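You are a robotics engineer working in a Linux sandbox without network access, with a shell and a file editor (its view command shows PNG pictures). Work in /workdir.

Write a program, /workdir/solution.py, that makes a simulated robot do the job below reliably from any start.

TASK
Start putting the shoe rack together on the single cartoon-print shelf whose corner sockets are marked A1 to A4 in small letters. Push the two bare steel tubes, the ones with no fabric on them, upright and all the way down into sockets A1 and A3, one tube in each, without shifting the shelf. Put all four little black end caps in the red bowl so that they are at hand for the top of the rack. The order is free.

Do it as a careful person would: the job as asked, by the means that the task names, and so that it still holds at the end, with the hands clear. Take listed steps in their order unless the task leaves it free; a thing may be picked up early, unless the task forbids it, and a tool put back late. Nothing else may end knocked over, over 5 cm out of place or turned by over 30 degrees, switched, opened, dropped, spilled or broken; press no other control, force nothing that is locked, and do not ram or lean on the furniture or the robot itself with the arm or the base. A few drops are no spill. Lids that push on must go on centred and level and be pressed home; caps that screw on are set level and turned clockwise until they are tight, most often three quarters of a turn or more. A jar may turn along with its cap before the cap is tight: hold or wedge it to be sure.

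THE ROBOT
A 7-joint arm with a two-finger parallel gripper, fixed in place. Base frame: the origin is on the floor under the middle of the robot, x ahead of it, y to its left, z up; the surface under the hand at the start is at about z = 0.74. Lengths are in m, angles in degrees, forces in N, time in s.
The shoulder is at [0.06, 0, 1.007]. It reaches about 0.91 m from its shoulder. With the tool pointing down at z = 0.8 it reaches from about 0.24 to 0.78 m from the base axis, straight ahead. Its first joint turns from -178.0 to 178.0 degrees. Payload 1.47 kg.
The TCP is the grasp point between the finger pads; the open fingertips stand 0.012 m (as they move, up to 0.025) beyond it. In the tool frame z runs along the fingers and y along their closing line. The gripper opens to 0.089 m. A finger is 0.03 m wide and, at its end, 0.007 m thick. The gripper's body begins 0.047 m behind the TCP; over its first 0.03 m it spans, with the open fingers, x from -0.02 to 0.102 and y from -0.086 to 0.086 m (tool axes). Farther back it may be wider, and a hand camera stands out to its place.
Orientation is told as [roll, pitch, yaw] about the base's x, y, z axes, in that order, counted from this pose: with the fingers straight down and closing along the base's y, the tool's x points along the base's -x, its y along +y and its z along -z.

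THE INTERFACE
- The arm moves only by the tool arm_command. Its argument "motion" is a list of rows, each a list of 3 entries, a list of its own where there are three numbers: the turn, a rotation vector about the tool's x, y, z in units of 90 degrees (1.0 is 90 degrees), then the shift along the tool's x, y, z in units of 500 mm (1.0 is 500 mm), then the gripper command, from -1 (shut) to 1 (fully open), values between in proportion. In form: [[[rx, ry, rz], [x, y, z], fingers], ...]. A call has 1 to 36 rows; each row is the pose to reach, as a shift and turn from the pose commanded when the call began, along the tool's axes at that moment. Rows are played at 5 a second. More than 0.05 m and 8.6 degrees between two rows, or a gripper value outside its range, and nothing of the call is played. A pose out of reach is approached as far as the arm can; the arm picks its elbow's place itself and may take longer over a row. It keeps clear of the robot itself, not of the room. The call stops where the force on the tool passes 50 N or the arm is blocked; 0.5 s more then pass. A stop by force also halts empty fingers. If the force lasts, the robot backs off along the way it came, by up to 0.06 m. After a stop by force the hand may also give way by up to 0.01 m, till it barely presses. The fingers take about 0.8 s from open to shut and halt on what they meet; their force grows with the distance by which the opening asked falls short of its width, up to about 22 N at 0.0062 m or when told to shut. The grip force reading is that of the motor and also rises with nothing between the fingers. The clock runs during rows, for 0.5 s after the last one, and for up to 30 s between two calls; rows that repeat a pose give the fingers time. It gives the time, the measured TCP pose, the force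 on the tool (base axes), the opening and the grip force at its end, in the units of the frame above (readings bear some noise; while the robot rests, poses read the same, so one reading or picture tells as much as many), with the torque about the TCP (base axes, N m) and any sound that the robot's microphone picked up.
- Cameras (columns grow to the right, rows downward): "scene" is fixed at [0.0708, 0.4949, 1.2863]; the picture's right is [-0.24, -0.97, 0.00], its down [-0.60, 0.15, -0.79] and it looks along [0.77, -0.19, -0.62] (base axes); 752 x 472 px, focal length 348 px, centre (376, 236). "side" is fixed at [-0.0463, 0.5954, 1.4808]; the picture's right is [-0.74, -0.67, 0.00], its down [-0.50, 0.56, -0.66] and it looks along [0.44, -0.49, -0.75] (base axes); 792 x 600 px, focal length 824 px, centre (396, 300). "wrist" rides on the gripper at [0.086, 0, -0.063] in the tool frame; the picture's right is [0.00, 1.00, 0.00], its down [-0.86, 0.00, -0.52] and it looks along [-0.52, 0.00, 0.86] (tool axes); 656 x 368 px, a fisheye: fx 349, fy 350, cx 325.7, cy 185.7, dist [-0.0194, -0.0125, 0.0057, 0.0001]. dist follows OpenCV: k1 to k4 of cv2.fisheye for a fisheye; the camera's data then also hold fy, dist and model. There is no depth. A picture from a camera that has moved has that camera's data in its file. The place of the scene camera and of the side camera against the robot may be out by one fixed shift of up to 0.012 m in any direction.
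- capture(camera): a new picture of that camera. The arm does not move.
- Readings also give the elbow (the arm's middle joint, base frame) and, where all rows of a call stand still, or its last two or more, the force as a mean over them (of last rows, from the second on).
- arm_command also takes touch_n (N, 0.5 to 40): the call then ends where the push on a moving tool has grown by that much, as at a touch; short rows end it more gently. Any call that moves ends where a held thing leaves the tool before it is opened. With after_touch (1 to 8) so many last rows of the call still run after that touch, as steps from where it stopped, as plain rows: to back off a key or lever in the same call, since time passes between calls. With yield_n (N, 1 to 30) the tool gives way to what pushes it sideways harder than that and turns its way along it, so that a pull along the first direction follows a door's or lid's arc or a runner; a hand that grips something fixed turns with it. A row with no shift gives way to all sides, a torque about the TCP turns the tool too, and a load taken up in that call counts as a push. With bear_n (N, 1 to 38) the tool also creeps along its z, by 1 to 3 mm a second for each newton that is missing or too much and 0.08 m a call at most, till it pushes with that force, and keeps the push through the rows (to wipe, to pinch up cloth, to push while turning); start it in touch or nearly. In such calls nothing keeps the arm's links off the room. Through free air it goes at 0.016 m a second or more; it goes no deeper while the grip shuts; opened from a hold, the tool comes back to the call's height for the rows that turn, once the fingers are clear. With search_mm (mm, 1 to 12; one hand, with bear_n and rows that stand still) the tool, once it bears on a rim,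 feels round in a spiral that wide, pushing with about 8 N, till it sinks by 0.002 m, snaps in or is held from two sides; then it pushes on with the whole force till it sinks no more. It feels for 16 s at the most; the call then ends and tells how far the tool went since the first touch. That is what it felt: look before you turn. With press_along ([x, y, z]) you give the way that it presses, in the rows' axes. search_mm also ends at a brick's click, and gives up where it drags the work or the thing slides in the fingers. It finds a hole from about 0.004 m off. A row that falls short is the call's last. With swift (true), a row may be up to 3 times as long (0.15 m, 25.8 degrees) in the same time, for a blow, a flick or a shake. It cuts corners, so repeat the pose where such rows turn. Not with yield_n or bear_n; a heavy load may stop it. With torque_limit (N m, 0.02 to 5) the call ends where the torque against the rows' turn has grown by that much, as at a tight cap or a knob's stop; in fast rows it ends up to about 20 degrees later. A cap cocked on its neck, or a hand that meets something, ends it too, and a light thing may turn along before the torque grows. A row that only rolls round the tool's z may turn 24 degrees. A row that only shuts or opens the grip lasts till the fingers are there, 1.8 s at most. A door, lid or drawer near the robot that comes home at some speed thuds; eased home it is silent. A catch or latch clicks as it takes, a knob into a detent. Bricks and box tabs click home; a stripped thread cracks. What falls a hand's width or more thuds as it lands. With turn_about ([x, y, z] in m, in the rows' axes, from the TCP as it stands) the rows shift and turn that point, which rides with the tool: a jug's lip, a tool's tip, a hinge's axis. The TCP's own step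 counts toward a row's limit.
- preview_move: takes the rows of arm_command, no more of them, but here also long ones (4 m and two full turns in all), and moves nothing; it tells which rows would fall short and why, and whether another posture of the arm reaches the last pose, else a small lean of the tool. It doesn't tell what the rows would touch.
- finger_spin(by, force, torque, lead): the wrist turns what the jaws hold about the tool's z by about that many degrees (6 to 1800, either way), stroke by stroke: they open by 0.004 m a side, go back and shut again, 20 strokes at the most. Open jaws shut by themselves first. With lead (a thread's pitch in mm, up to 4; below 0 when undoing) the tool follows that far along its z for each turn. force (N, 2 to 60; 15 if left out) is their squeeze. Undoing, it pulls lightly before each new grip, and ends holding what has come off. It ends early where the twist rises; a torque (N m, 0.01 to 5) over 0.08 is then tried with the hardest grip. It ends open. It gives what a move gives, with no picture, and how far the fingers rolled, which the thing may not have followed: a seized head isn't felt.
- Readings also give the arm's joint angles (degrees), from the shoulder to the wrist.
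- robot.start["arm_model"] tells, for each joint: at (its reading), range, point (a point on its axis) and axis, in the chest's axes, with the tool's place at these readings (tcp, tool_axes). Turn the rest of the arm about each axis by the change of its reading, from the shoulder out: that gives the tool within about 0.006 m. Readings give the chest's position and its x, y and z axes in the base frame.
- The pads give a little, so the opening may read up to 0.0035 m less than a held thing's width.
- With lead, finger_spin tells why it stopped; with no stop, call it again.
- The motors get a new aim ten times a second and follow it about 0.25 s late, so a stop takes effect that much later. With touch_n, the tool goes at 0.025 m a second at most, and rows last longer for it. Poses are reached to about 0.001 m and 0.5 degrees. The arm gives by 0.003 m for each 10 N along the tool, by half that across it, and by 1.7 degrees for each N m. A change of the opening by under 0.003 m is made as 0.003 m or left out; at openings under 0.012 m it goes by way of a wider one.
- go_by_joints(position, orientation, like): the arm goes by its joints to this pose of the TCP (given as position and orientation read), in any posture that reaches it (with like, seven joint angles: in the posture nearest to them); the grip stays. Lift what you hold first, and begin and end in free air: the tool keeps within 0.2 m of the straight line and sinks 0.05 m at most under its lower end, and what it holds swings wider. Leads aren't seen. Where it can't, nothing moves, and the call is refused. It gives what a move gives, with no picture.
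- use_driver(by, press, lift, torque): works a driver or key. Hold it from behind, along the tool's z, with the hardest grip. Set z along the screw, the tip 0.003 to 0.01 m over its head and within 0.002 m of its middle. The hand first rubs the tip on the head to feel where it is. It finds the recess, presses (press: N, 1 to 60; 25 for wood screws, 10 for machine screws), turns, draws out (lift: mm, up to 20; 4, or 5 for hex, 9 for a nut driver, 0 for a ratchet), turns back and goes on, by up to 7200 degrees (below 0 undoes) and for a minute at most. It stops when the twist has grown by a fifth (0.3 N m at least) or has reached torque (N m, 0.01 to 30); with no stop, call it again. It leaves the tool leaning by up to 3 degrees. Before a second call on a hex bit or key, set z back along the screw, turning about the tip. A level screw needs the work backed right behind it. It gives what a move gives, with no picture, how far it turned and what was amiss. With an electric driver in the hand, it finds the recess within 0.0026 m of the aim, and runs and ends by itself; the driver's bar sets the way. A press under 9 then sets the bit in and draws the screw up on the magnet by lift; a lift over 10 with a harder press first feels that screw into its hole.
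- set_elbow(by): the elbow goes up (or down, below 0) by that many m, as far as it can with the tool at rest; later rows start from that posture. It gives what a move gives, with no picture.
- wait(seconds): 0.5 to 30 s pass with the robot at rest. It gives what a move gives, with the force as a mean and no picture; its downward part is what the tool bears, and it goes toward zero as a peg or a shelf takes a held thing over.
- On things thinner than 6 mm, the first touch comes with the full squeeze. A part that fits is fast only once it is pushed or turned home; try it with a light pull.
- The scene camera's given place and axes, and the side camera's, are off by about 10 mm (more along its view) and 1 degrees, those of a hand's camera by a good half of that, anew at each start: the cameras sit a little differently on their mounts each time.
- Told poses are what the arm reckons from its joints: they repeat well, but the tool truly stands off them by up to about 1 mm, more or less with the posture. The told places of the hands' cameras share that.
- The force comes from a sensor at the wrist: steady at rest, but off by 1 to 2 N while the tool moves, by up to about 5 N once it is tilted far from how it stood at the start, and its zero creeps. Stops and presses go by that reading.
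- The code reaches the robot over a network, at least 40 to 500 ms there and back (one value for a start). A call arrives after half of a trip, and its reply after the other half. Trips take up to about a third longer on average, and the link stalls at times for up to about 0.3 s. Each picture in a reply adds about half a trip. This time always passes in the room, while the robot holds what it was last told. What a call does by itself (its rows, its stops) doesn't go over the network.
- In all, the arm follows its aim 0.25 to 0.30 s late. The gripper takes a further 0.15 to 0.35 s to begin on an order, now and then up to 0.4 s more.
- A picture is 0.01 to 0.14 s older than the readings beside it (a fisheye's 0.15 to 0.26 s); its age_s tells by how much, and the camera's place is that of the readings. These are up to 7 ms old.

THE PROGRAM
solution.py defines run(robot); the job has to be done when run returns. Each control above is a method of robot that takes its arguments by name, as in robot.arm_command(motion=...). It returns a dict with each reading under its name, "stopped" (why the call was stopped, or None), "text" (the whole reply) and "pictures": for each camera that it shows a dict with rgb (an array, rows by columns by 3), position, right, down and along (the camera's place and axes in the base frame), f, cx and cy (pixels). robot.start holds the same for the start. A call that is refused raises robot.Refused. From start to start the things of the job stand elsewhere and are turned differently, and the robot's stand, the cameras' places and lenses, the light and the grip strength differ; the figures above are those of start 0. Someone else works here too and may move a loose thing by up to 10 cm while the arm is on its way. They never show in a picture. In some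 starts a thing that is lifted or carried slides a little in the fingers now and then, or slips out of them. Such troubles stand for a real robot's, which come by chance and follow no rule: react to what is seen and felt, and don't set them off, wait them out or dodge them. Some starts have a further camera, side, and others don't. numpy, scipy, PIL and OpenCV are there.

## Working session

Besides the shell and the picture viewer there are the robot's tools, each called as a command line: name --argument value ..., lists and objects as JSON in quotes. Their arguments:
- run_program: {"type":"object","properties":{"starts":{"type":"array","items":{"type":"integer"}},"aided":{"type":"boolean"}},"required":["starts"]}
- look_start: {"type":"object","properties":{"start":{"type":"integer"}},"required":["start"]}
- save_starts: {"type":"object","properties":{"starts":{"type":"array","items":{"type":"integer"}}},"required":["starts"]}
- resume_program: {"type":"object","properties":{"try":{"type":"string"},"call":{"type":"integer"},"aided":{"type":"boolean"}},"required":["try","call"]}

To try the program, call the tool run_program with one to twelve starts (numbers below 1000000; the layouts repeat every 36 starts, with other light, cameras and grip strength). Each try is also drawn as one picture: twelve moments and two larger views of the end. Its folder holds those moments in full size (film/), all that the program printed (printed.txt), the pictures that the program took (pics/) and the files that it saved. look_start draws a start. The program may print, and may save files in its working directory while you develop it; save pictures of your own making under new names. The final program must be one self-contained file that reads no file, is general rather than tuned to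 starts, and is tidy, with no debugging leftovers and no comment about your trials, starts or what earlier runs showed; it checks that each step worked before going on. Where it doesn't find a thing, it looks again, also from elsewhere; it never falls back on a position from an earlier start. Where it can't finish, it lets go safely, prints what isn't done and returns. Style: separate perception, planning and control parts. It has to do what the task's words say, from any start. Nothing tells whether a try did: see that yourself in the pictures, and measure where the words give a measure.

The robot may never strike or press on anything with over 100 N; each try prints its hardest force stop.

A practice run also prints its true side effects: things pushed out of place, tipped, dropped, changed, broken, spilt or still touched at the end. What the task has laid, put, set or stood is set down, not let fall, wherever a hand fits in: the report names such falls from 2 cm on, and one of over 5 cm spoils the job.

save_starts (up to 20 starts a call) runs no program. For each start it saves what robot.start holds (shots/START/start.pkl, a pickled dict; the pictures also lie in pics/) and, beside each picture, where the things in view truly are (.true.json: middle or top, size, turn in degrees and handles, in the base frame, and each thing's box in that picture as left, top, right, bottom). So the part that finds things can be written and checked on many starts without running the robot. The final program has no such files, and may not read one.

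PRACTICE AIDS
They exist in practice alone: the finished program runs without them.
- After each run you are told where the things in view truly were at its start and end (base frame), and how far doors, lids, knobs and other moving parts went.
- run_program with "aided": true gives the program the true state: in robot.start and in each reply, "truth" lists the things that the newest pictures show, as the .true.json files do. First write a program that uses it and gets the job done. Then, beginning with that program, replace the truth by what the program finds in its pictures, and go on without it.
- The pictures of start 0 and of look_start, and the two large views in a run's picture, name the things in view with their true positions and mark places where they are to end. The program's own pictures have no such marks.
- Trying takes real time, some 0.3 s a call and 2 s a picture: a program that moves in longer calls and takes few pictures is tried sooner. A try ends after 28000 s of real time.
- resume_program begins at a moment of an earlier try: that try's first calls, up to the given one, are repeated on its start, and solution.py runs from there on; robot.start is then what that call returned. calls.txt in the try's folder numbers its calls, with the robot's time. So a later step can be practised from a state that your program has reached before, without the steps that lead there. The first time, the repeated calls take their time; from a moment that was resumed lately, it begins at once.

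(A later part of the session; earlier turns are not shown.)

View /workdir/view/a.png

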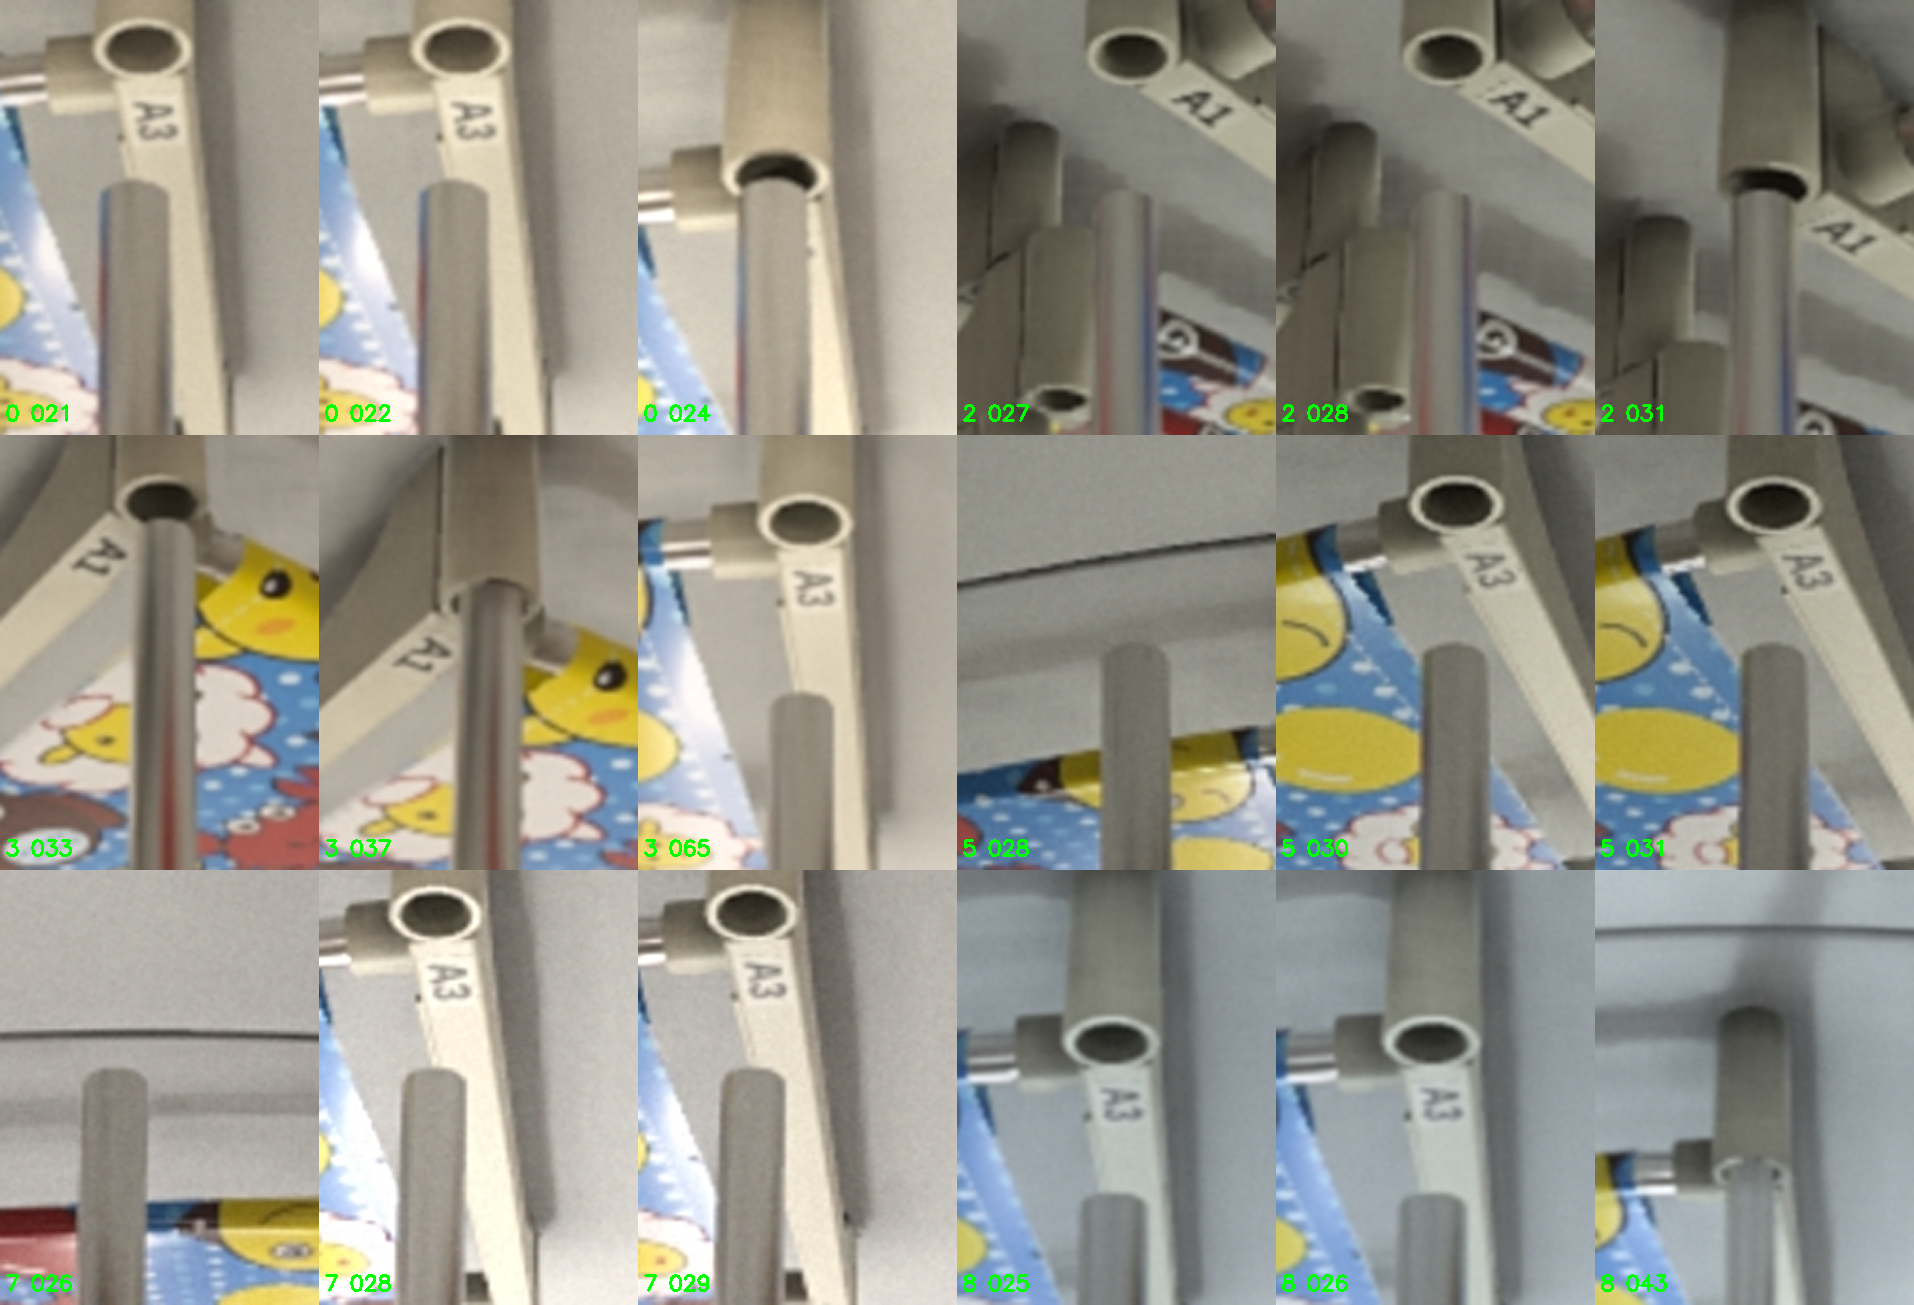

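```bash
cd /workdir; ls; ls src runs shots; cat src/a_head.py
```

```text
__pycache__
aided_job.py
lib.py
log.txt
pics
runs
sheet.py
shots
solution.py
src
start0
tab.py
view
runs:
002_start1
003_start0
004_start0
005_start0
006_start4
007_start0
008_start0
009_start0
009_start1
009_start2
009_start3
009_start4
009_start5
010_start0
010_start2
010_start3
010_start5
010_start7
010_start8

shots:
0
1
10
11
12
13
14
15
16
17
2
3
4
5
6
7
8
9

src:
a_head.py
c_planning.py
d_control.py
"""Stand two steel tubes in sockets A1 and A3 of a shelf and put four end caps in a bowl.

Lengths are in metres, angles in degrees, forces in newtons; places are in the base frame.
The file has four parts: perception, planning, control, and the job that joins them.
"""
from dataclasses import dataclass, field, replace

import cv2
import numpy as np
from scipy import ndimage
from scipy.optimize import least_squares
from scipy.spatial.transform import Rotation

# The things of the job.
TABLE_GUESS = 0.74
TUBE_LENGTH, TUBE_RADIUS = 0.165, 0.005
CAP_HEIGHT, CAP_RADIUS, STEM_RADIUS, FLANGE_HEIGHT = 0.017, 0.008, 0.005, 0.003
BOWL_HEIGHT, BOWL_RADIUS, BOWL_FLOOR, BOWL_FLOOR_RADIUS = 0.048, 0.067, 0.004, 0.040
SHELF_LENGTH, SHELF_WIDTH = 0.424, 0.228  # between the sockets' middles
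POST_HEIGHT, POST_RADIUS, BORE_RADIUS, BORE_DEPTH = 0.038, 0.008, 0.006, 0.018
CLUTTER_HEIGHT = 0.12
CAP_COUNT = 4
WANTED_SOCKETS = ("A1", "A3")

# The hand.
FULL_OPENING = 0.089
FINGER_REACH, FINGER_HALF_WIDTH = 0.025, 0.015  # nearly shut fingers, from the TCP
TUBE_PITCH = 45.0  # the hand leans this much to take a tube, and as much the other way to stand it

UP = np.array([0.0, 0.0, 1.0])
TOOL_DOWN = np.diag([-1.0, 1.0, -1.0])


class Trouble(Exception):
    """A step did not work out; the text says what was seen or felt."""


def unit(v):
    return v / np.linalg.norm(v, axis=-1, keepdims=True)


def wrap(angle):
    return (angle + 180.0) % 360.0 - 180.0


def heading(angle):
    """The level unit vector at this angle from the base's x."""
    return np.array([np.cos(np.radians(angle)), np.sin(np.radians(angle)), 0.0])


def bearing(v):
    return float(np.degrees(np.arctan2(v[1], v[0])))


def at_height(p, z):
    return np.array([p[0], p[1], z])


def gap(a, b):
    """The level distance between two places."""
    return float(np.hypot(a[0] - b[0], a[1] - b[1]))


def tool_axes(orientation):
    return Rotation.from_euler("xyz", orientation, degrees=True).as_matrix() @ TOOL_DOWN


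@dataclass(frozen=True)
class Pose:
    """A pose of the hand with a level closing line. A positive pitch raises the camera's side."""
    p: np.ndarray
    yaw: float
    pitch: float = 0.0

    @property
    def R(self):
        return tool_axes([0.0, self.pitch, self.yaw])

    @staticmethod
    def placing(point, place, yaw, pitch):
        """The pose that brings a point of the tool frame to a place."""
        return Pose(place - tool_axes([0.0, pitch, yaw]) @ point, yaw, pitch)

    def shifted(self, by):
        return replace(self, p=self.p + by)

    def raised(self, by):
        return self.shifted(by * UP)


@dataclass(eq=False)
class Cap:
    p: np.ndarray  # its middle
    upright: bool = True


@dataclass(eq=False)
class Tube:
    p: np.ndarray  # its middle
    yaw: float


@dataclass(eq=False)
class Socket:
    p: np.ndarray  # the middle of its rim
    inward: float  # the bearing of the side bar that runs from it
    mark: str = ""
    filled: bool = False


@dataclass
class World:
    """What is known of the table and the things on it."""
    table: float = TABLE_GUESS
    bowl: np.ndarray = None  # the middle of its rim
    caps: list = field(default_factory=list)  # those outside the bowl
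    tubes: list = field(default_factory=list)  # those that lie about
    sockets: dict = field(default_factory=dict)  # by their marks
```

```bash
cd /workdir; cat src/c_planning.py src/d_control.py
```

```text
# ------------------------------------------------------------------------------------------------
# Planning
# ------------------------------------------------------------------------------------------------

class Kinematics:
    """The arm's joints, solved for many poses at once."""

    REST = np.radians([0.0, 15.0, 0.0, 110.0, 0.0, 60.0, 0.0])
    PULL = np.array([0.0, 0.0, 1.0, 0.0, 0.35, 0.0, 0.0])

    def __init__(self, start):
        model = start["arm_model"]
        origin, chest = np.array(start["chest position"]), np.array(start["chest axes"])
        self.zero = np.radians(model["at"])
        self.low, self.high = np.radians(model["range"]).T
        self.points = origin + np.array(model["point"]) @ chest
        self.axes = unit(np.array(model["axis"]) @ chest)
        self.tcp = origin + np.array(model["tcp"]) @ chest
        self.tool = (np.array(model["tool_axes"]) @ chest).T
        self.shoulder = self.points[1]

    def azimuth(self, p):
        return bearing(p - self.shoulder)

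    def place(self, azimuth, radius, z):
        return at_height(self.shoulder + radius * heading(azimuth), z)

    def forward(self, q):
        n = len(q)
        R, t = np.tile(np.eye(3), (n, 1, 1)), np.zeros((n, 3))
        points, axes = np.empty((n, 7, 3)), np.empty((n, 7, 3))
        for j in range(7):
            points[:, j], axes[:, j] = R @ self.points[j] + t, R @ self.axes[j]
            R = R @ Rotation.from_rotvec(np.outer(q[:, j] - self.zero[j], self.axes[j])).as_matrix()
            t = points[:, j] - R @ self.points[j]
        return R @ self.tcp + t, R @ self.tool, points, axes

    def seed(self, poses):
        """Plain elbow-up postures to start the search from."""
        q = np.tile(self.REST, (len(poses), 1))
        for row, pose in zip(q, poses):
            azimuth = self.azimuth(pose.p)
            row[0], row[6] = np.radians([azimuth, wrap(azimuth - pose.yaw - 180.0)])
        return q

    def solve(self, goal_p, goal_R, q):
        """Joint angles (radians) for the goals, searched from q, and which goals are reached."""
        for step in range(60):
            p, R, points, axes = self.forward(q)
            turn = Rotation.from_matrix(goal_R @ R.transpose(0, 2, 1)).as_rotvec()
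            error = np.hstack([goal_p - p, 0.25 * turn])
            J = np.concatenate([np.cross(axes, p[:, None] - points), 0.25 * axes], 2)
            inverse = J @ np.linalg.inv(J.transpose(0, 2, 1) @ J + 1e-4 * np.eye(6))
            pull = self.PULL * (self.REST - q)
            pull[:, 6] = 6.0 * (np.clip(q[:, 6], -2.7, 2.7) - q[:, 6])
            pull *= 0.25 if step < 50 else 0.0
            rest = error - np.einsum("nji,nj->ni", J, pull)
            dq = pull + np.einsum("nij,nj->ni", inverse, rest)
            q = q + dq * np.minimum(1.0, 0.25 / (np.abs(dq).max(1, keepdims=True) + 1e-9))
        inside = np.all((q > self.low + 0.03) & (q < self.high - 0.03), 1)
        return q, inside & (np.linalg.norm(error, axis=1) < 0.001)

    def postures(self, poses):
        return self.solve(np.array([s.p for s in poses]), np.array([s.R for s in poses]), self.seed(poses))

    @staticmethod
    def strain(q):
        """How near the postures come to a joint's stop, full stretch or a straight wrist."""
        d = np.degrees(q)
        over = [np.abs(d[:, 6]) - 150, 45 - d[:, 3], d[:, 3] - 155, 25 - d[:, 5],
                d[:, 5] - 135, np.abs(d[:, 4]) - 80, np.abs(d[:, 2]) - 45]
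        return np.sum(np.maximum(0.0, np.array(over) / 15.0) ** 2, 0)


@dataclass
class Block:
    """An upright prism with rounded corners that stands for a thing in the way."""
    p: np.ndarray
    bottom: float
    top: float
    radius: float = 0.0
    half: tuple = (0.0, 0.0)
    yaw: float = 0.0

    def distance(self, points):
        d = points - self.p
        a = np.maximum(np.abs(d @ heading(self.yaw)) - self.half[0], 0.0)
        b = np.maximum(np.abs(d @ heading(self.yaw + 90)) - self.half[1], 0.0)
        level = np.hypot(a, b) - self.radius
        rise = np.maximum(points[..., 2] - self.top, self.bottom - points[..., 2])
        return (np.hypot(np.maximum(level, 0.0), np.maximum(rise, 0.0))
                + np.minimum(np.maximum(level, rise), 0.0))


def hand_balls(opening, held=None):
    """Balls (x, y, z, radius) that cover the hand and what it holds, in the tool frame."""
    balls = [(0.085, 0, -0.07, 0.026), (0.06, 0, -0.1, 0.018), (-0.045, 0, -0.12, 0.026),
             (0, 0, -0.19, 0.045), (0, 0, -0.25, 0.055)]
    for side in (-1, 1):
        y = side * opening / 2
        balls += [(x, y + side * 0.0035, z, 0.0045)
                  for x in (-0.012, -0.004, 0.004, 0.012) for z in (0.022, 0.014, 0.007)]
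        balls += [(x, y + side * 0.007, z, 0.009) for x in (-0.008, 0.008) for z in (0, -0.012, -0.024)]
        balls += [(0, y + side * 0.014, -0.04, 0.018), (0, y + side * 0.035, -0.065, 0.018),
                  (0, side * 0.025, -0.115, 0.042), (0, side * 0.02, -0.15, 0.042)]
    balls = np.array(balls, float)
    return balls if held is None else np.vstack([balls, held])


def tube_balls(tip, direction):
    points = tip - np.outer(np.linspace(0.004, TUBE_LENGTH - 0.004, 15), direction)
    return np.column_stack([points, np.full(len(points), 0.007)])


CAP_BALL = np.array([[0.0, 0.0, FINGER_REACH, 0.011]])


def blocks_of(world, but=None):
    """All that stands on the table, but for the one thing that the hand is to work on."""
    z = world.table
    blocks = [Block(c.p, z, c.p[2] + CAP_HEIGHT / 2, CAP_RADIUS) for c in world.caps if c is not but]
    blocks += [Block(t.p, z, t.p[2] + TUBE_RADIUS, TUBE_RADIUS, (TUBE_LENGTH / 2 - 0.003, 0), t.yaw)
               for t in world.tubes if t is not but]
    if world.bowl is not None and world.bowl is not but:
        blocks += [Block(world.bowl, z + k * BOWL_HEIGHT / 3, z + (k + 1) * BOWL_HEIGHT / 3, radius)
                   for k, radius in enumerate(np.linspace(0.054, BOWL_RADIUS + 0.002, 3))]
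    blocks += [Block(s.p, z, s.p[2] - BORE_DEPTH + TUBE_LENGTH, 0.012)
               for s in world.sockets.values() if s.filled]
    if all(mark in world.sockets for mark in WANTED_SOCKETS):
        a, b = (world.sockets[mark] for mark in WANTED_SOCKETS)
        middle, along = (a.p + b.p) / 2, unit(b.p - a.p)
        inward = np.cross(UP, along)
        inward *= np.sign(inward @ heading(a.inward))
        blocks += [Block(s.p + inward * SHELF_WIDTH / 2, z, z + POST_HEIGHT, POST_RADIUS,
                         (SHELF_WIDTH / 2, 0), bearing(inward)) for s in (a, b)]
        blocks.append(Block(middle + inward * SHELF_WIDTH / 2, z, z + POST_HEIGHT, 0.0,
                            (SHELF_WIDTH / 2 - 0.008, SHELF_LENGTH / 2), bearing(inward)))
        # The other parts of the kit lie beside the shelf; the hand keeps above them.
        blocks += [Block(middle + inward * 0.32 + side * along * (SHELF_LENGTH / 2 + 0.25), z,
                         z + CLUTTER_HEIGHT, 0.0, (0.3, 0.2), bearing(inward)) for side in (-1, 1)]
    return blocks


class Planner:
    """Chooses grasps, looks and ways that the arm can reach and that keep clear of things."""

    def __init__(self, kinematics, world):
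        self.kin, self.world = kinematics, world

    def clearance(self, q, balls, but=None, skim=False):
        """The room round hand and wrist in each posture; with skim the fingers may be at the table."""
        p, R, points, axes = self.kin.forward(q)
        hand = p[:, None] + np.einsum("nij,kj->nki", R, balls[:, :3])
        forearm = np.stack([points[:, 5] - d * axes[:, 4] for d in (0.0, 0.08, 0.16)], 1)
        centres = np.concatenate([hand, forearm], 1)
        radii = np.concatenate([balls[:, 3], np.full(3, 0.06)])
        room = np.where((radii < 0.015) & skim, np.inf, centres[..., 2] - self.world.table)
        for block in blocks_of(self.world, but):
            room = np.minimum(room, block.distance(centres))
        return (room - radii).min(1)

    def rank(self, options, costs, balls, but=None, wanted=0.015, least=-0.002, now=None):
        """Orders options (equally long lists of poses) by clearance, strain and their own costs."""
        q, reached = self.kin.postures([s for option in options for s in option])
        shape = (len(options), -1)
        room = self.clearance(q, balls, but, skim=True).reshape(shape).min(1)
        strain = np.where(reached, self.kin.strain(q), np.inf).reshape(shape).max(1)
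        total = np.array(costs) + strain + 12.0 * np.maximum(0.0, 1.0 - room / wanted) ** 2
        if now is not None:
            total += 0.15 * np.abs(q[:, 6].reshape(shape)[:, 0] - now[6])
        return [(options[k], total[k]) for k in np.argsort(total)
                if np.isfinite(total[k]) and room[k] > least]

    def cap_grasp(self, cap, now):
        """The grasp of a cap and the opening to come down with."""
        foot = cap.p[2] - CAP_HEIGHT / 2
        tips = foot + (FLANGE_HEIGHT + 0.0015 if cap.upright else 0.0015)
        for opening in (0.034, 0.026, 0.021):
            options, costs = [], []
            for pitch in (0, 20, -20, 35):
                edge = np.array([-0.6 * FINGER_HALF_WIDTH * np.sign(pitch), 0.0, FINGER_REACH])
                lift = 0.4 * FINGER_HALF_WIDTH * abs(np.sin(np.radians(pitch)))
                for yaw in range(0, 360, 10):
                    grasp = Pose.placing(edge, at_height(cap.p, tips + lift), yaw, pitch)
                    options.append([grasp, grasp.raised(0.02), grasp.raised(0.06)])
                    costs.append(abs(pitch) / 10)
            ranked = self.rank(options, costs, hand_balls(opening), cap, wanted=0.01, now=now)
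            if ranked and (ranked[0][1] < 8 or opening < 0.025):
                return ranked[0][0][0], opening
        raise Trouble("there is no room for the fingers at the cap")

    def tube_grasps(self, tube):
        """Leaning grasps of a tube as (cost, pose, opening), the best first."""
        corner = np.array([-FINGER_HALF_WIDTH, 0.0, FINGER_REACH])
        found = []
        for opening, narrow in ((0.032, 0.0), (0.024, 1.0), (0.018, 3.0)):
            options, costs = [], []
            for yaw in (tube.yaw, tube.yaw + 180):
                for ahead in (0.09, 0.08, 0.1, 0.07, 0.11, 0.12):
                    place = tube.p + heading(yaw) * (ahead - TUBE_LENGTH / 2) - 0.0043 * UP
                    grasp = Pose.placing(corner, place, yaw, TUBE_PITCH)
                    options.append([grasp, grasp.raised(0.02), grasp.raised(0.07)])
                    costs.append(narrow + abs(ahead - 0.09) * 50)
            found += [(cost, option[0], opening) for option, cost
                      in self.rank(options, costs, hand_balls(opening), tube, wanted=0.008)]
        return sorted(found, key=lambda f: f[0])

    def stand_yaws(self, socket, tip, direction, now=None):
        """Yaws of the hand for standing a held tube in a socket as (cost, yaw), the best first."""
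        pitch = upright_pitch(direction)
        options, costs = [], []
        for yaw in range(0, 360, 10):
            home = Pose.placing(tip, socket.p - BORE_DEPTH * UP, yaw, pitch)
            options.append([home, home.raised(0.05), home.shifted(-0.07 * home.R[:, 2])])
            costs.append((abs(wrap(yaw - socket.inward)) / 60) ** 2)
        return [(cost, option[0].yaw) for option, cost
                in self.rank(options, costs, hand_balls(0.034), wanted=0.025, least=0.005, now=now)]

    def hops(self, now, final, goal, z, radius):
        """Postures that lead from one to another, at least at height z and at most at a radius."""
        here = self.kin.forward(now[None])[0][0]
        ends = np.array([(self.kin.azimuth(p), min(gap(p, self.kin.shoulder), radius), max(p[2], z))
                         for p in (here, goal)])
        count = int(np.ceil(max(gap(here, goal) / 0.2, np.abs(final - now)[:6].max() / 0.7,
                                abs(final[6] - now[6]) / 1.6, 1e-3)))
        shares = np.linspace(0.0, 1.0, count + 1)[:, None]
        seeds = now + shares * (final - now)
        places = np.array([self.kin.place(*c) for c in ends[0] + shares * (ends[1] - ends[0])])
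        q, reached = self.kin.solve(places, self.kin.forward(seeds)[1], seeds)
        used = np.ones(count + 1, bool)
        used[0], used[-1] = (np.linalg.norm(a - b) > 0.01 for a, b in ((places[0], here), (places[-1], goal)))
        return np.vstack([q[used], final]) if reached[used].all() else None

    def routes(self, now, goal, balls, but=None):
        """Yields clear ways to a pose as lists of postures, low and direct ones first."""
        (final,), (reached,) = self.kin.postures([goal])
        if not reached:
            return
        needed = min(0.02, self.clearance(np.array([now, final]), balls, but).min() - 0.003)
        for rise in (0.0, 0.11, 0.14, 0.18, 0.22, 0.27, 0.33):
            for radius in (np.inf, 0.55, 0.45):
                hops = self.hops(now, final, goal.p, self.world.table + rise, radius)
                if hops is None:
                    continue
                path = np.vstack([np.linspace(a, b, 16) for a, b in zip([now, *hops], hops)])
                if self.clearance(path, balls, but).min() >= needed:
                    yield hops


def upright_pitch(direction):
    """The hand's pitch at which a direction of the tool frame points straight down."""
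    return -float(np.degrees(np.arctan2(direction[0], direction[2])))


# ------------------------------------------------------------------------------------------------
# Control
# ------------------------------------------------------------------------------------------------

class Arm:
    """Turns poses into the robot's rows and keeps the latest readings."""

    MAX_ROWS = 36

    def __init__(self, robot):
        self.robot = robot
        self.reading = robot.start
        self.aim_p, self.aim_R = self.p, self.R
        self.opening = self.width

    @property
    def p(self):
        return np.array(self.reading["position"])

    @property
    def R(self):
        return tool_axes(self.reading["orientation"])

    @property
    def pose(self):
        _, pitch, yaw = self.reading["orientation"]
        return Pose(self.p, yaw, pitch)

    @property
    def width(self):
        return self.reading["gripper_width"]

    @property
    def force(self):
        return np.array(self.reading["contact_force"])

    @property
    def angles(self):
        return np.radians(self.reading["joint angles"])

    def rows(self, frames):
        fingers = float(np.clip(2 * self.opening / FULL_OPENING - 1, -1, 1))
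        return [[(Rotation.from_matrix(self.aim_R.T @ R).as_rotvec(degrees=True) / 90).tolist(),
                 (self.aim_R.T @ (p - self.aim_p) / 0.5).tolist(), fingers] for p, R in frames]

    def play(self, frames, **options):
        """Goes through (position, axes) frames; gives the reason of a stop, or None."""
        for k in range(0, len(frames), self.MAX_ROWS):
            part = frames[k:k + self.MAX_ROWS]
            self.reading = self.robot.arm_command(motion=self.rows(part), **options)
            if self.reading["stopped"]:
                self.aim_p, self.aim_R = self.p, self.R
                return self.reading["stopped"]
            self.aim_p, self.aim_R = part[-1]
        return None

    def line(self, p, R, step):
        turn = Rotation.from_matrix(R @ self.aim_R.T).as_rotvec()
        n = int(max(1, np.ceil(np.linalg.norm(p - self.aim_p) / step),
                    np.ceil(np.degrees(np.linalg.norm(turn)) / 5)))
        return [(self.aim_p + (p - self.aim_p) * s, Rotation.from_rotvec(turn * s).as_matrix() @ self.aim_R)
                for s in np.arange(1, n + 1) / n]

    def move(self, pose, step=0.02, **options):
        return self.play(self.line(pose.p, pose.R, step), **options)

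    def shift(self, by, step=0.02, **options):
        return self.play(self.line(self.aim_p + by, self.aim_R, step), **options)

    def miss(self, pose):
        """How far the hand is from a pose: the distance and the angle."""
        return (float(np.linalg.norm(self.p - pose.p)),
                float(np.degrees(Rotation.from_matrix(self.R @ pose.R.T).magnitude())))

    def resync(self):
        """Takes the measured pose for the commanded one; only with nothing touched."""
        self.aim_p, self.aim_R = self.p, self.R

    def hop(self, p, R, angles):
        """Goes to a pose by the joints, into the posture nearest to the given one."""
        orientation = Rotation.from_matrix(R @ TOOL_DOWN).as_euler("xyz", degrees=True)
        self.reading = self.robot.go_by_joints(position=p.tolist(), orientation=orientation.tolist(),
                                               like=np.degrees(angles).tolist())
        self.aim_p, self.aim_R = (self.p, self.R) if self.reading["stopped"] else (p, R)
        return self.reading["stopped"]

    def settle(self, point, place, within=0.0004, tries=6):
        """Nudges the hand till a point of the tool frame stands level over a place."""
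        for _ in range(tries):
            error = at_height(place - (self.p + self.R @ point), 0.0)
            if np.linalg.norm(error) < within:
                return
            self.shift(0.8 * error)

    def touch(self, by, force, step=0.002):
        """Feels along a shift; tells whether something was met."""
        return self.shift(by, step, touch_n=force) is not None

    def grip(self, opening):
        self.opening = opening
        self.play([(self.aim_p, self.aim_R)] * (2 if opening == 0 else 4))

    def weigh(self):
        self.reading = self.robot.wait(seconds=0.5)
        return self.force

    def picture(self):
        """A picture of the hand's camera, taken once the arm has come to rest."""
        self.weigh()
        return self.robot.capture(camera="wrist")["pictures"]["wrist"]
```

```bash
cd /workdir; cat aided_job.py; cat sheet.py; cat tab.py
```

```text
np.set_printoptions(precision=1,suppress=True,linewidth=200)
LOG=open('log.txt','w')
import builtins
def print(*a): builtins.print(*a,file=LOG,flush=True)
def run(robot):
    arm=Arm(robot); kin=Kinematics(robot.start); w=World(); pl=Planner(kin,w)
    def truth(cam='wrist'):
        return robot.capture(camera=cam)['truth']
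    def update(T):
        for t in T:
            n=t['name']
            if 'socket' in n:
                m=n[-2:]; f=w.sockets[m].filled if m in w.sockets else False
                if m in w.sockets: w.sockets[m].p=np.array(t['top'])+[0,0,.018]
                else: w.sockets[m]=Socket(np.array(t['top'])+[0,0,.018],t['yaw'],m)
            if 'bowl' in n:
                b=at_height(t['centre'],.788)
                if w.bowl is not None and gap(b,w.bowl)>.004: print('BOWL MOVED',w.bowl*1e3,b*1e3,arm.reading['time_s'])
                w.bowl=b
    def everything():
        T=truth('scene')
        try: T2=truth('side')
        except robot.Refused: T2=[]
        T+= [t for t in T2 if t not in T and not any(t.get('centre',0)==u.get('centre',1) for u in T)]
        update(T)
        caps=[Cap(np.array(t['centre']),t['tilt']<20) for t in T if t['name']=='end cap' and gap(t['centre'],w.bowl)>.05]
        tubes=[Tube(np.array(t['centre']),t['yaw']) for t in T if t['name']=='short steel tube' and t['tilt']<30]
        return caps,tubes
    def travel(goal,balls,but=None):
        if abs(arm.width-arm.opening)>.004 and arm.opening>0: arm.grip(arm.opening)
        for k,hops in enumerate(pl.routes(arm.angles,goal,balls,but)):
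            P,R,_,_=kin.forward(hops); P[-1],R[-1]=goal.p,goal.R
            for p,r,q in zip(P,R,hops):
                st=arm.hop(p,r,q)
                dq=np.degrees(np.abs(arm.angles-q)).max()
                if dq>5 or st: print('  hop',np.degrees(q),np.degrees(arm.angles),st)
                if st: raise Trouble(st)
                if len(balls)>60: inhand('short steel tube','hop')
            return
        raise Trouble('no way')
    def inhand(name,tag):
        T=[t for t in truth() if t['name']==name]
        if not T: print('   ',tag,'not seen',arm.width); return
        t=min(T,key=lambda t:np.linalg.norm(np.array(t['centre'])-arm.p))
        print('   ',tag,arm.reading['time_s'],arm.R.T@(np.array(t['centre'])-arm.p)*1e3,'tilt',t['tilt'],'yaw',t['yaw'],t['foot_top_z'],'w',arm.width,arm.reading['grip_force'])
        return t
    update(robot.start['truth']); w.caps,w.tubes=everything()
    spots=[(-1,-1),(1,-1),(-1,1),(1,1)]; done=0
    for attempt in range(0):
        if not w.caps: break
        cap=min(w.caps,key=lambda c:gap(c.p,w.bowl))
        try:
            g,o=pl.cap_grasp(cap,arm.angles); arm.opening=o
            travel(g.raised(.06),hand_balls(o))
            T=[t for t in truth() if t['name']=='end cap' and gap(t['centre'],cap.p)<.004]
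            if not T: raise Trouble('CAP MOVED')
            arm.move(g.raised(.01)); arm.move(g,.004); 
            T=[t for t in truth() if t['name']=='end cap' and gap(t['centre'],cap.p)<.004]
            if not T: arm.move(g.raised(.06)); raise Trouble('CAP MOVED LATE')
            arm.grip(0); inhand('end cap','grip')
            w.caps.remove(cap)
            st=arm.move(g.raised(.065),.01); inhand('end cap','lift')
            if st: raise Trouble(st)
            yaw=kin.azimuth(w.bowl)-90 if arm.angles[6]<0 else kin.azimuth(w.bowl)+90
            travel(Pose(at_height(w.bowl,.83),yaw),hand_balls(.01,CAP_BALL)); inhand('end cap','bowl')
            update(truth())
            a,b=spots[done%4]; az=kin.azimuth(w.bowl)
            P=Pose(at_height(w.bowl+.012*a*heading(az)+.012*b*heading(az+90),.83),yaw)
            arm.move(P); arm.move(P.raised(-.045),.01)
            met=arm.touch(-.02*UP,1.5); print('    floor',met,arm.p[2]); inhand('end cap','down')
            arm.grip(arm.width+.009); arm.move(P,.01); done+=1
        except Trouble as e:
            print('TROUBLE',e,arm.reading['time_s'],arm.p*1e3); arm.grip(.03); arm.shift(.05*UP); w.caps,w.tubes=everything(); print([c.p*1e3 for c in w.caps])
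    for attempt in range(5):
        free=[s for s in w.sockets.values() if not s.filled]
        if not free or not w.tubes: break
        try:
            tube=w.tubes[0]; others=w.tubes[1:]
            s=max(free,key=lambda s:min([gap(s.p,t.p) for t in others]+[1]))
            G=pl.tube_grasps(tube)
            if not G: raise Trouble('no grasp')
            c,g,o=G[0]; arm.opening=o; print('tube',tube.p*1e3,tube.yaw,'cost',round(c,1),g.yaw,o)
            travel(g.raised(.07),hand_balls(o))
            T=[t for t in truth() if t['name']=='short steel tube' and gap(t['centre'],tube.p)<.004]
            if not T: raise Trouble('TUBE MOVED')
            arm.move(g.raised(.008)); arm.touch(-.012*UP,1.5); arm.shift(.0007*UP)
            T=[t for t in truth() if t['name']=='short steel tube' and gap(t['centre'],tube.p)<.004]
            if not T: raise Trouble('TUBE MOVED LATE')
            arm.grip(0); t=inhand('short steel tube','grip')
            d=arm.R.T@-heading(g.yaw); tip=arm.R.T@(np.array(t['centre'])-arm.p)+d*.0825; tip[1]=0
            w.tubes.remove(tube)
            st=arm.move(g.raised(.07),.01); inhand('short steel tube','lift')
            if st: raise Trouble(st)
            c,yaw=pl.stand_yaws(s,tip,d,arm.angles)[0]; print('   stand',s.mark,round(c,1),yaw-s.inward)
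            P=Pose.placing(tip,s.p+.03*UP,yaw,upright_pitch(d))
            travel(P,hand_balls(.01,tube_balls(tip,d))); t=inhand('short steel tube','socket'); print('   ',arm.reading['joint angles'])
            if t['tilt']<85: print('PIVOTED')
            tip=arm.R.T@(np.array(t['centre'])-.0825*UP-arm.p)
            P=Pose.placing(tip,s.p+.004*UP,yaw,upright_pitch(d))
            arm.move(P,.01); arm.settle(tip,s.p); inhand('short steel tube','over')
            met=arm.touch(-.009*UP,2,.001)
            if met: print('RIM'); arm.shift(.02*UP); break
            met=arm.touch(-.03*UP,14,.002); print('    pushed',met,(arm.p+arm.R@tip)*1e3,arm.force); inhand('short steel tube','home')
            arm.grip(.032); s.filled=True
            arm.shift(-.07*arm.R[:,2],.01); arm.resync(); truth()
        except Trouble as e:
            print('TROUBLE',e,arm.reading['time_s'],arm.p*1e3); truth(); arm.grip(.03); arm.shift(.03*UP); w.caps,w.tubes=everything(); print([(c.p*1e3,c.yaw) for c in w.tubes])
import sys,cv2,numpy as np,os
def sheet(files,out,cols=3,w=None):
    ims=[]
    for f in files:
        im=cv2.imread(f) if isinstance(f,str) else f
        if w: im=cv2.resize(im,(w,int(w*im.shape[0]/im.shape[1])),interpolation=cv2.INTER_AREA)
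        if isinstance(f,str): cv2.putText(im,os.path.basename(f)[:-4],(5,18),0,0.55,(0,255,0),2)
        ims.append(im)
    H=max(i.shape[0] for i in ims);W=max(i.shape[1] for i in ims)
    rows=-(-len(ims)//cols); S=np.zeros((rows*H,cols*W,3),np.uint8)
    for k,i in enumerate(ims): S[k//cols*H:k//cols*H+i.shape[0],k%cols*W:k%cols*W+i.shape[1]]=i
    cv2.imwrite(out,S)
if __name__=='__main__':
    sheet(sys.argv[4:],sys.argv[1],int(sys.argv[2]),int(sys.argv[3]) or None)
import json,glob,pickle,numpy as np,sys
for s in sorted(int(x.split('/')[1]) for x in glob.glob('shots/*')):
    d=pickle.load(open(f'shots/{s}/start.pkl','rb'))
    th={}
    for f in glob.glob(f'shots/{s}/pics/*.true.json'):
        for t in json.load(open(f))['things']:
            c=t.get('centre',t.get('top'))
            th[(t['name'],tuple(c))]=t
    print('---',s,d['position'],d['orientation'],d['joint angles'],{c:(np.round(p['position'],2).tolist(),p['f'],p['rgb'].shape[:2]) for c,p in d['pictures'].items() if c!='wrist'})
    o=[]
    for (n,c),t in sorted(th.items()):
        o.append(f"{n.split()[-1]}{list(c)} r{np.hypot(c[0]-.06,c[1]):.2f} y{t['yaw']:.0f}"+(f" tilt{t['tilt']}" if t.get('tilt') else ''))
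    print('   ',' | '.join(o))
```

```bash
cd /workdir; ls runs/004_start0/pics | head -80; ls view; cat lib.py; cat runs/004_start0/pics/001_wrist.json 2>/dev/null | head -50
```

```text
000_scene.json
000_scene.png
000_side.json
000_side.png
000_wrist.json
000_wrist.png
002_wrist.json
002_wrist.png
003_wrist.json
003_wrist.png
006_wrist.json
006_wrist.png
008_wrist.json
008_wrist.png
010_wrist.json
010_wrist.png
013_wrist.json
013_wrist.png
015_wrist.json
015_wrist.png
017_wrist.json
017_wrist.png
020_wrist.json
020_wrist.png
022_wrist.json
022_wrist.png
024_wrist.json
024_wrist.png
027_wrist.json
027_wrist.png
030_wrist.json
030_wrist.png
a.png
scene0.png
scene1.png
wrist0.png
wrist1.png
import numpy as np, time
from scipy.spatial.transform import Rotation as Rot
np.set_printoptions(precision=2,suppress=True,linewidth=200)
R0=np.diag([-1.,1,-1])
def pose(r): return np.array(r['position']), Rot.from_euler('xyz',r['orientation'],degrees=True).as_matrix()@R0
def RR(yaw,pitch=0): return Rot.from_euler('xyz',[0,pitch,yaw],degrees=True).as_matrix()@R0
def rpy(R): return Rot.from_matrix(R@R0).as_euler('xyz',degrees=True).tolist()
class Arm:
    def __init__(s,robot):
        s.robot=robot; s.r=robot.start; s.pc,s.Rc=pose(s.r); s.g=1
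    def move(s,p,R=None,g=None,hold=0,step=.04,quiet=False,**k):
        p=np.array(p,float); R=s.Rc if R is None else R; g=s.g if g is None else g; s.g=g
        d=s.Rc.T@(p-s.pc); w=Rot.from_matrix(s.Rc.T@R).as_rotvec(degrees=True)
        n=int(max(1,np.ceil(np.linalg.norm(d)/step),np.ceil(np.linalg.norm(w)/8)))
        rows=[[(w*i/n/90).tolist(),(d*i/n/.5).tolist(),g] for i in range(1,n+1)]
        rows+=rows[-1:]*hold
        s.r=r=s.robot.arm_command(motion=rows,**k)
        pm,Rm=pose(r)
        if not quiet: print(p*1e3,'at',pm*1e3,Rot.from_matrix(Rm@R.T).as_rotvec(degrees=True),r['contact_force'],r['ft_torque'],r['gripper_width'],r['grip_force'],r['joint angles'],r['time_s'],(r['stopped'] or '')[:90])
        s.pc,s.Rc=(p,R) if not r['stopped'] else (pm,R if np.linalg.norm(w)<.01 else Rm)
        return r
    def joints(s,p,R,like=None):
        k={} if like is None else dict(like=list(like))
        s.r=s.robot.go_by_joints(position=list(map(float,p)),orientation=rpy(R),**k); s.pc,s.Rc=np.array(p,float),R
        print('joints',s.r['position'],s.r['joint angles'],s.r['time_s'],s.r['stopped'])
    def wait(s,t=.5):
        s.r=s.robot.wait(seconds=t); print('   wait',s.r['position'],s.r['contact_force'],s.r['ft_torque']); return s.r
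```

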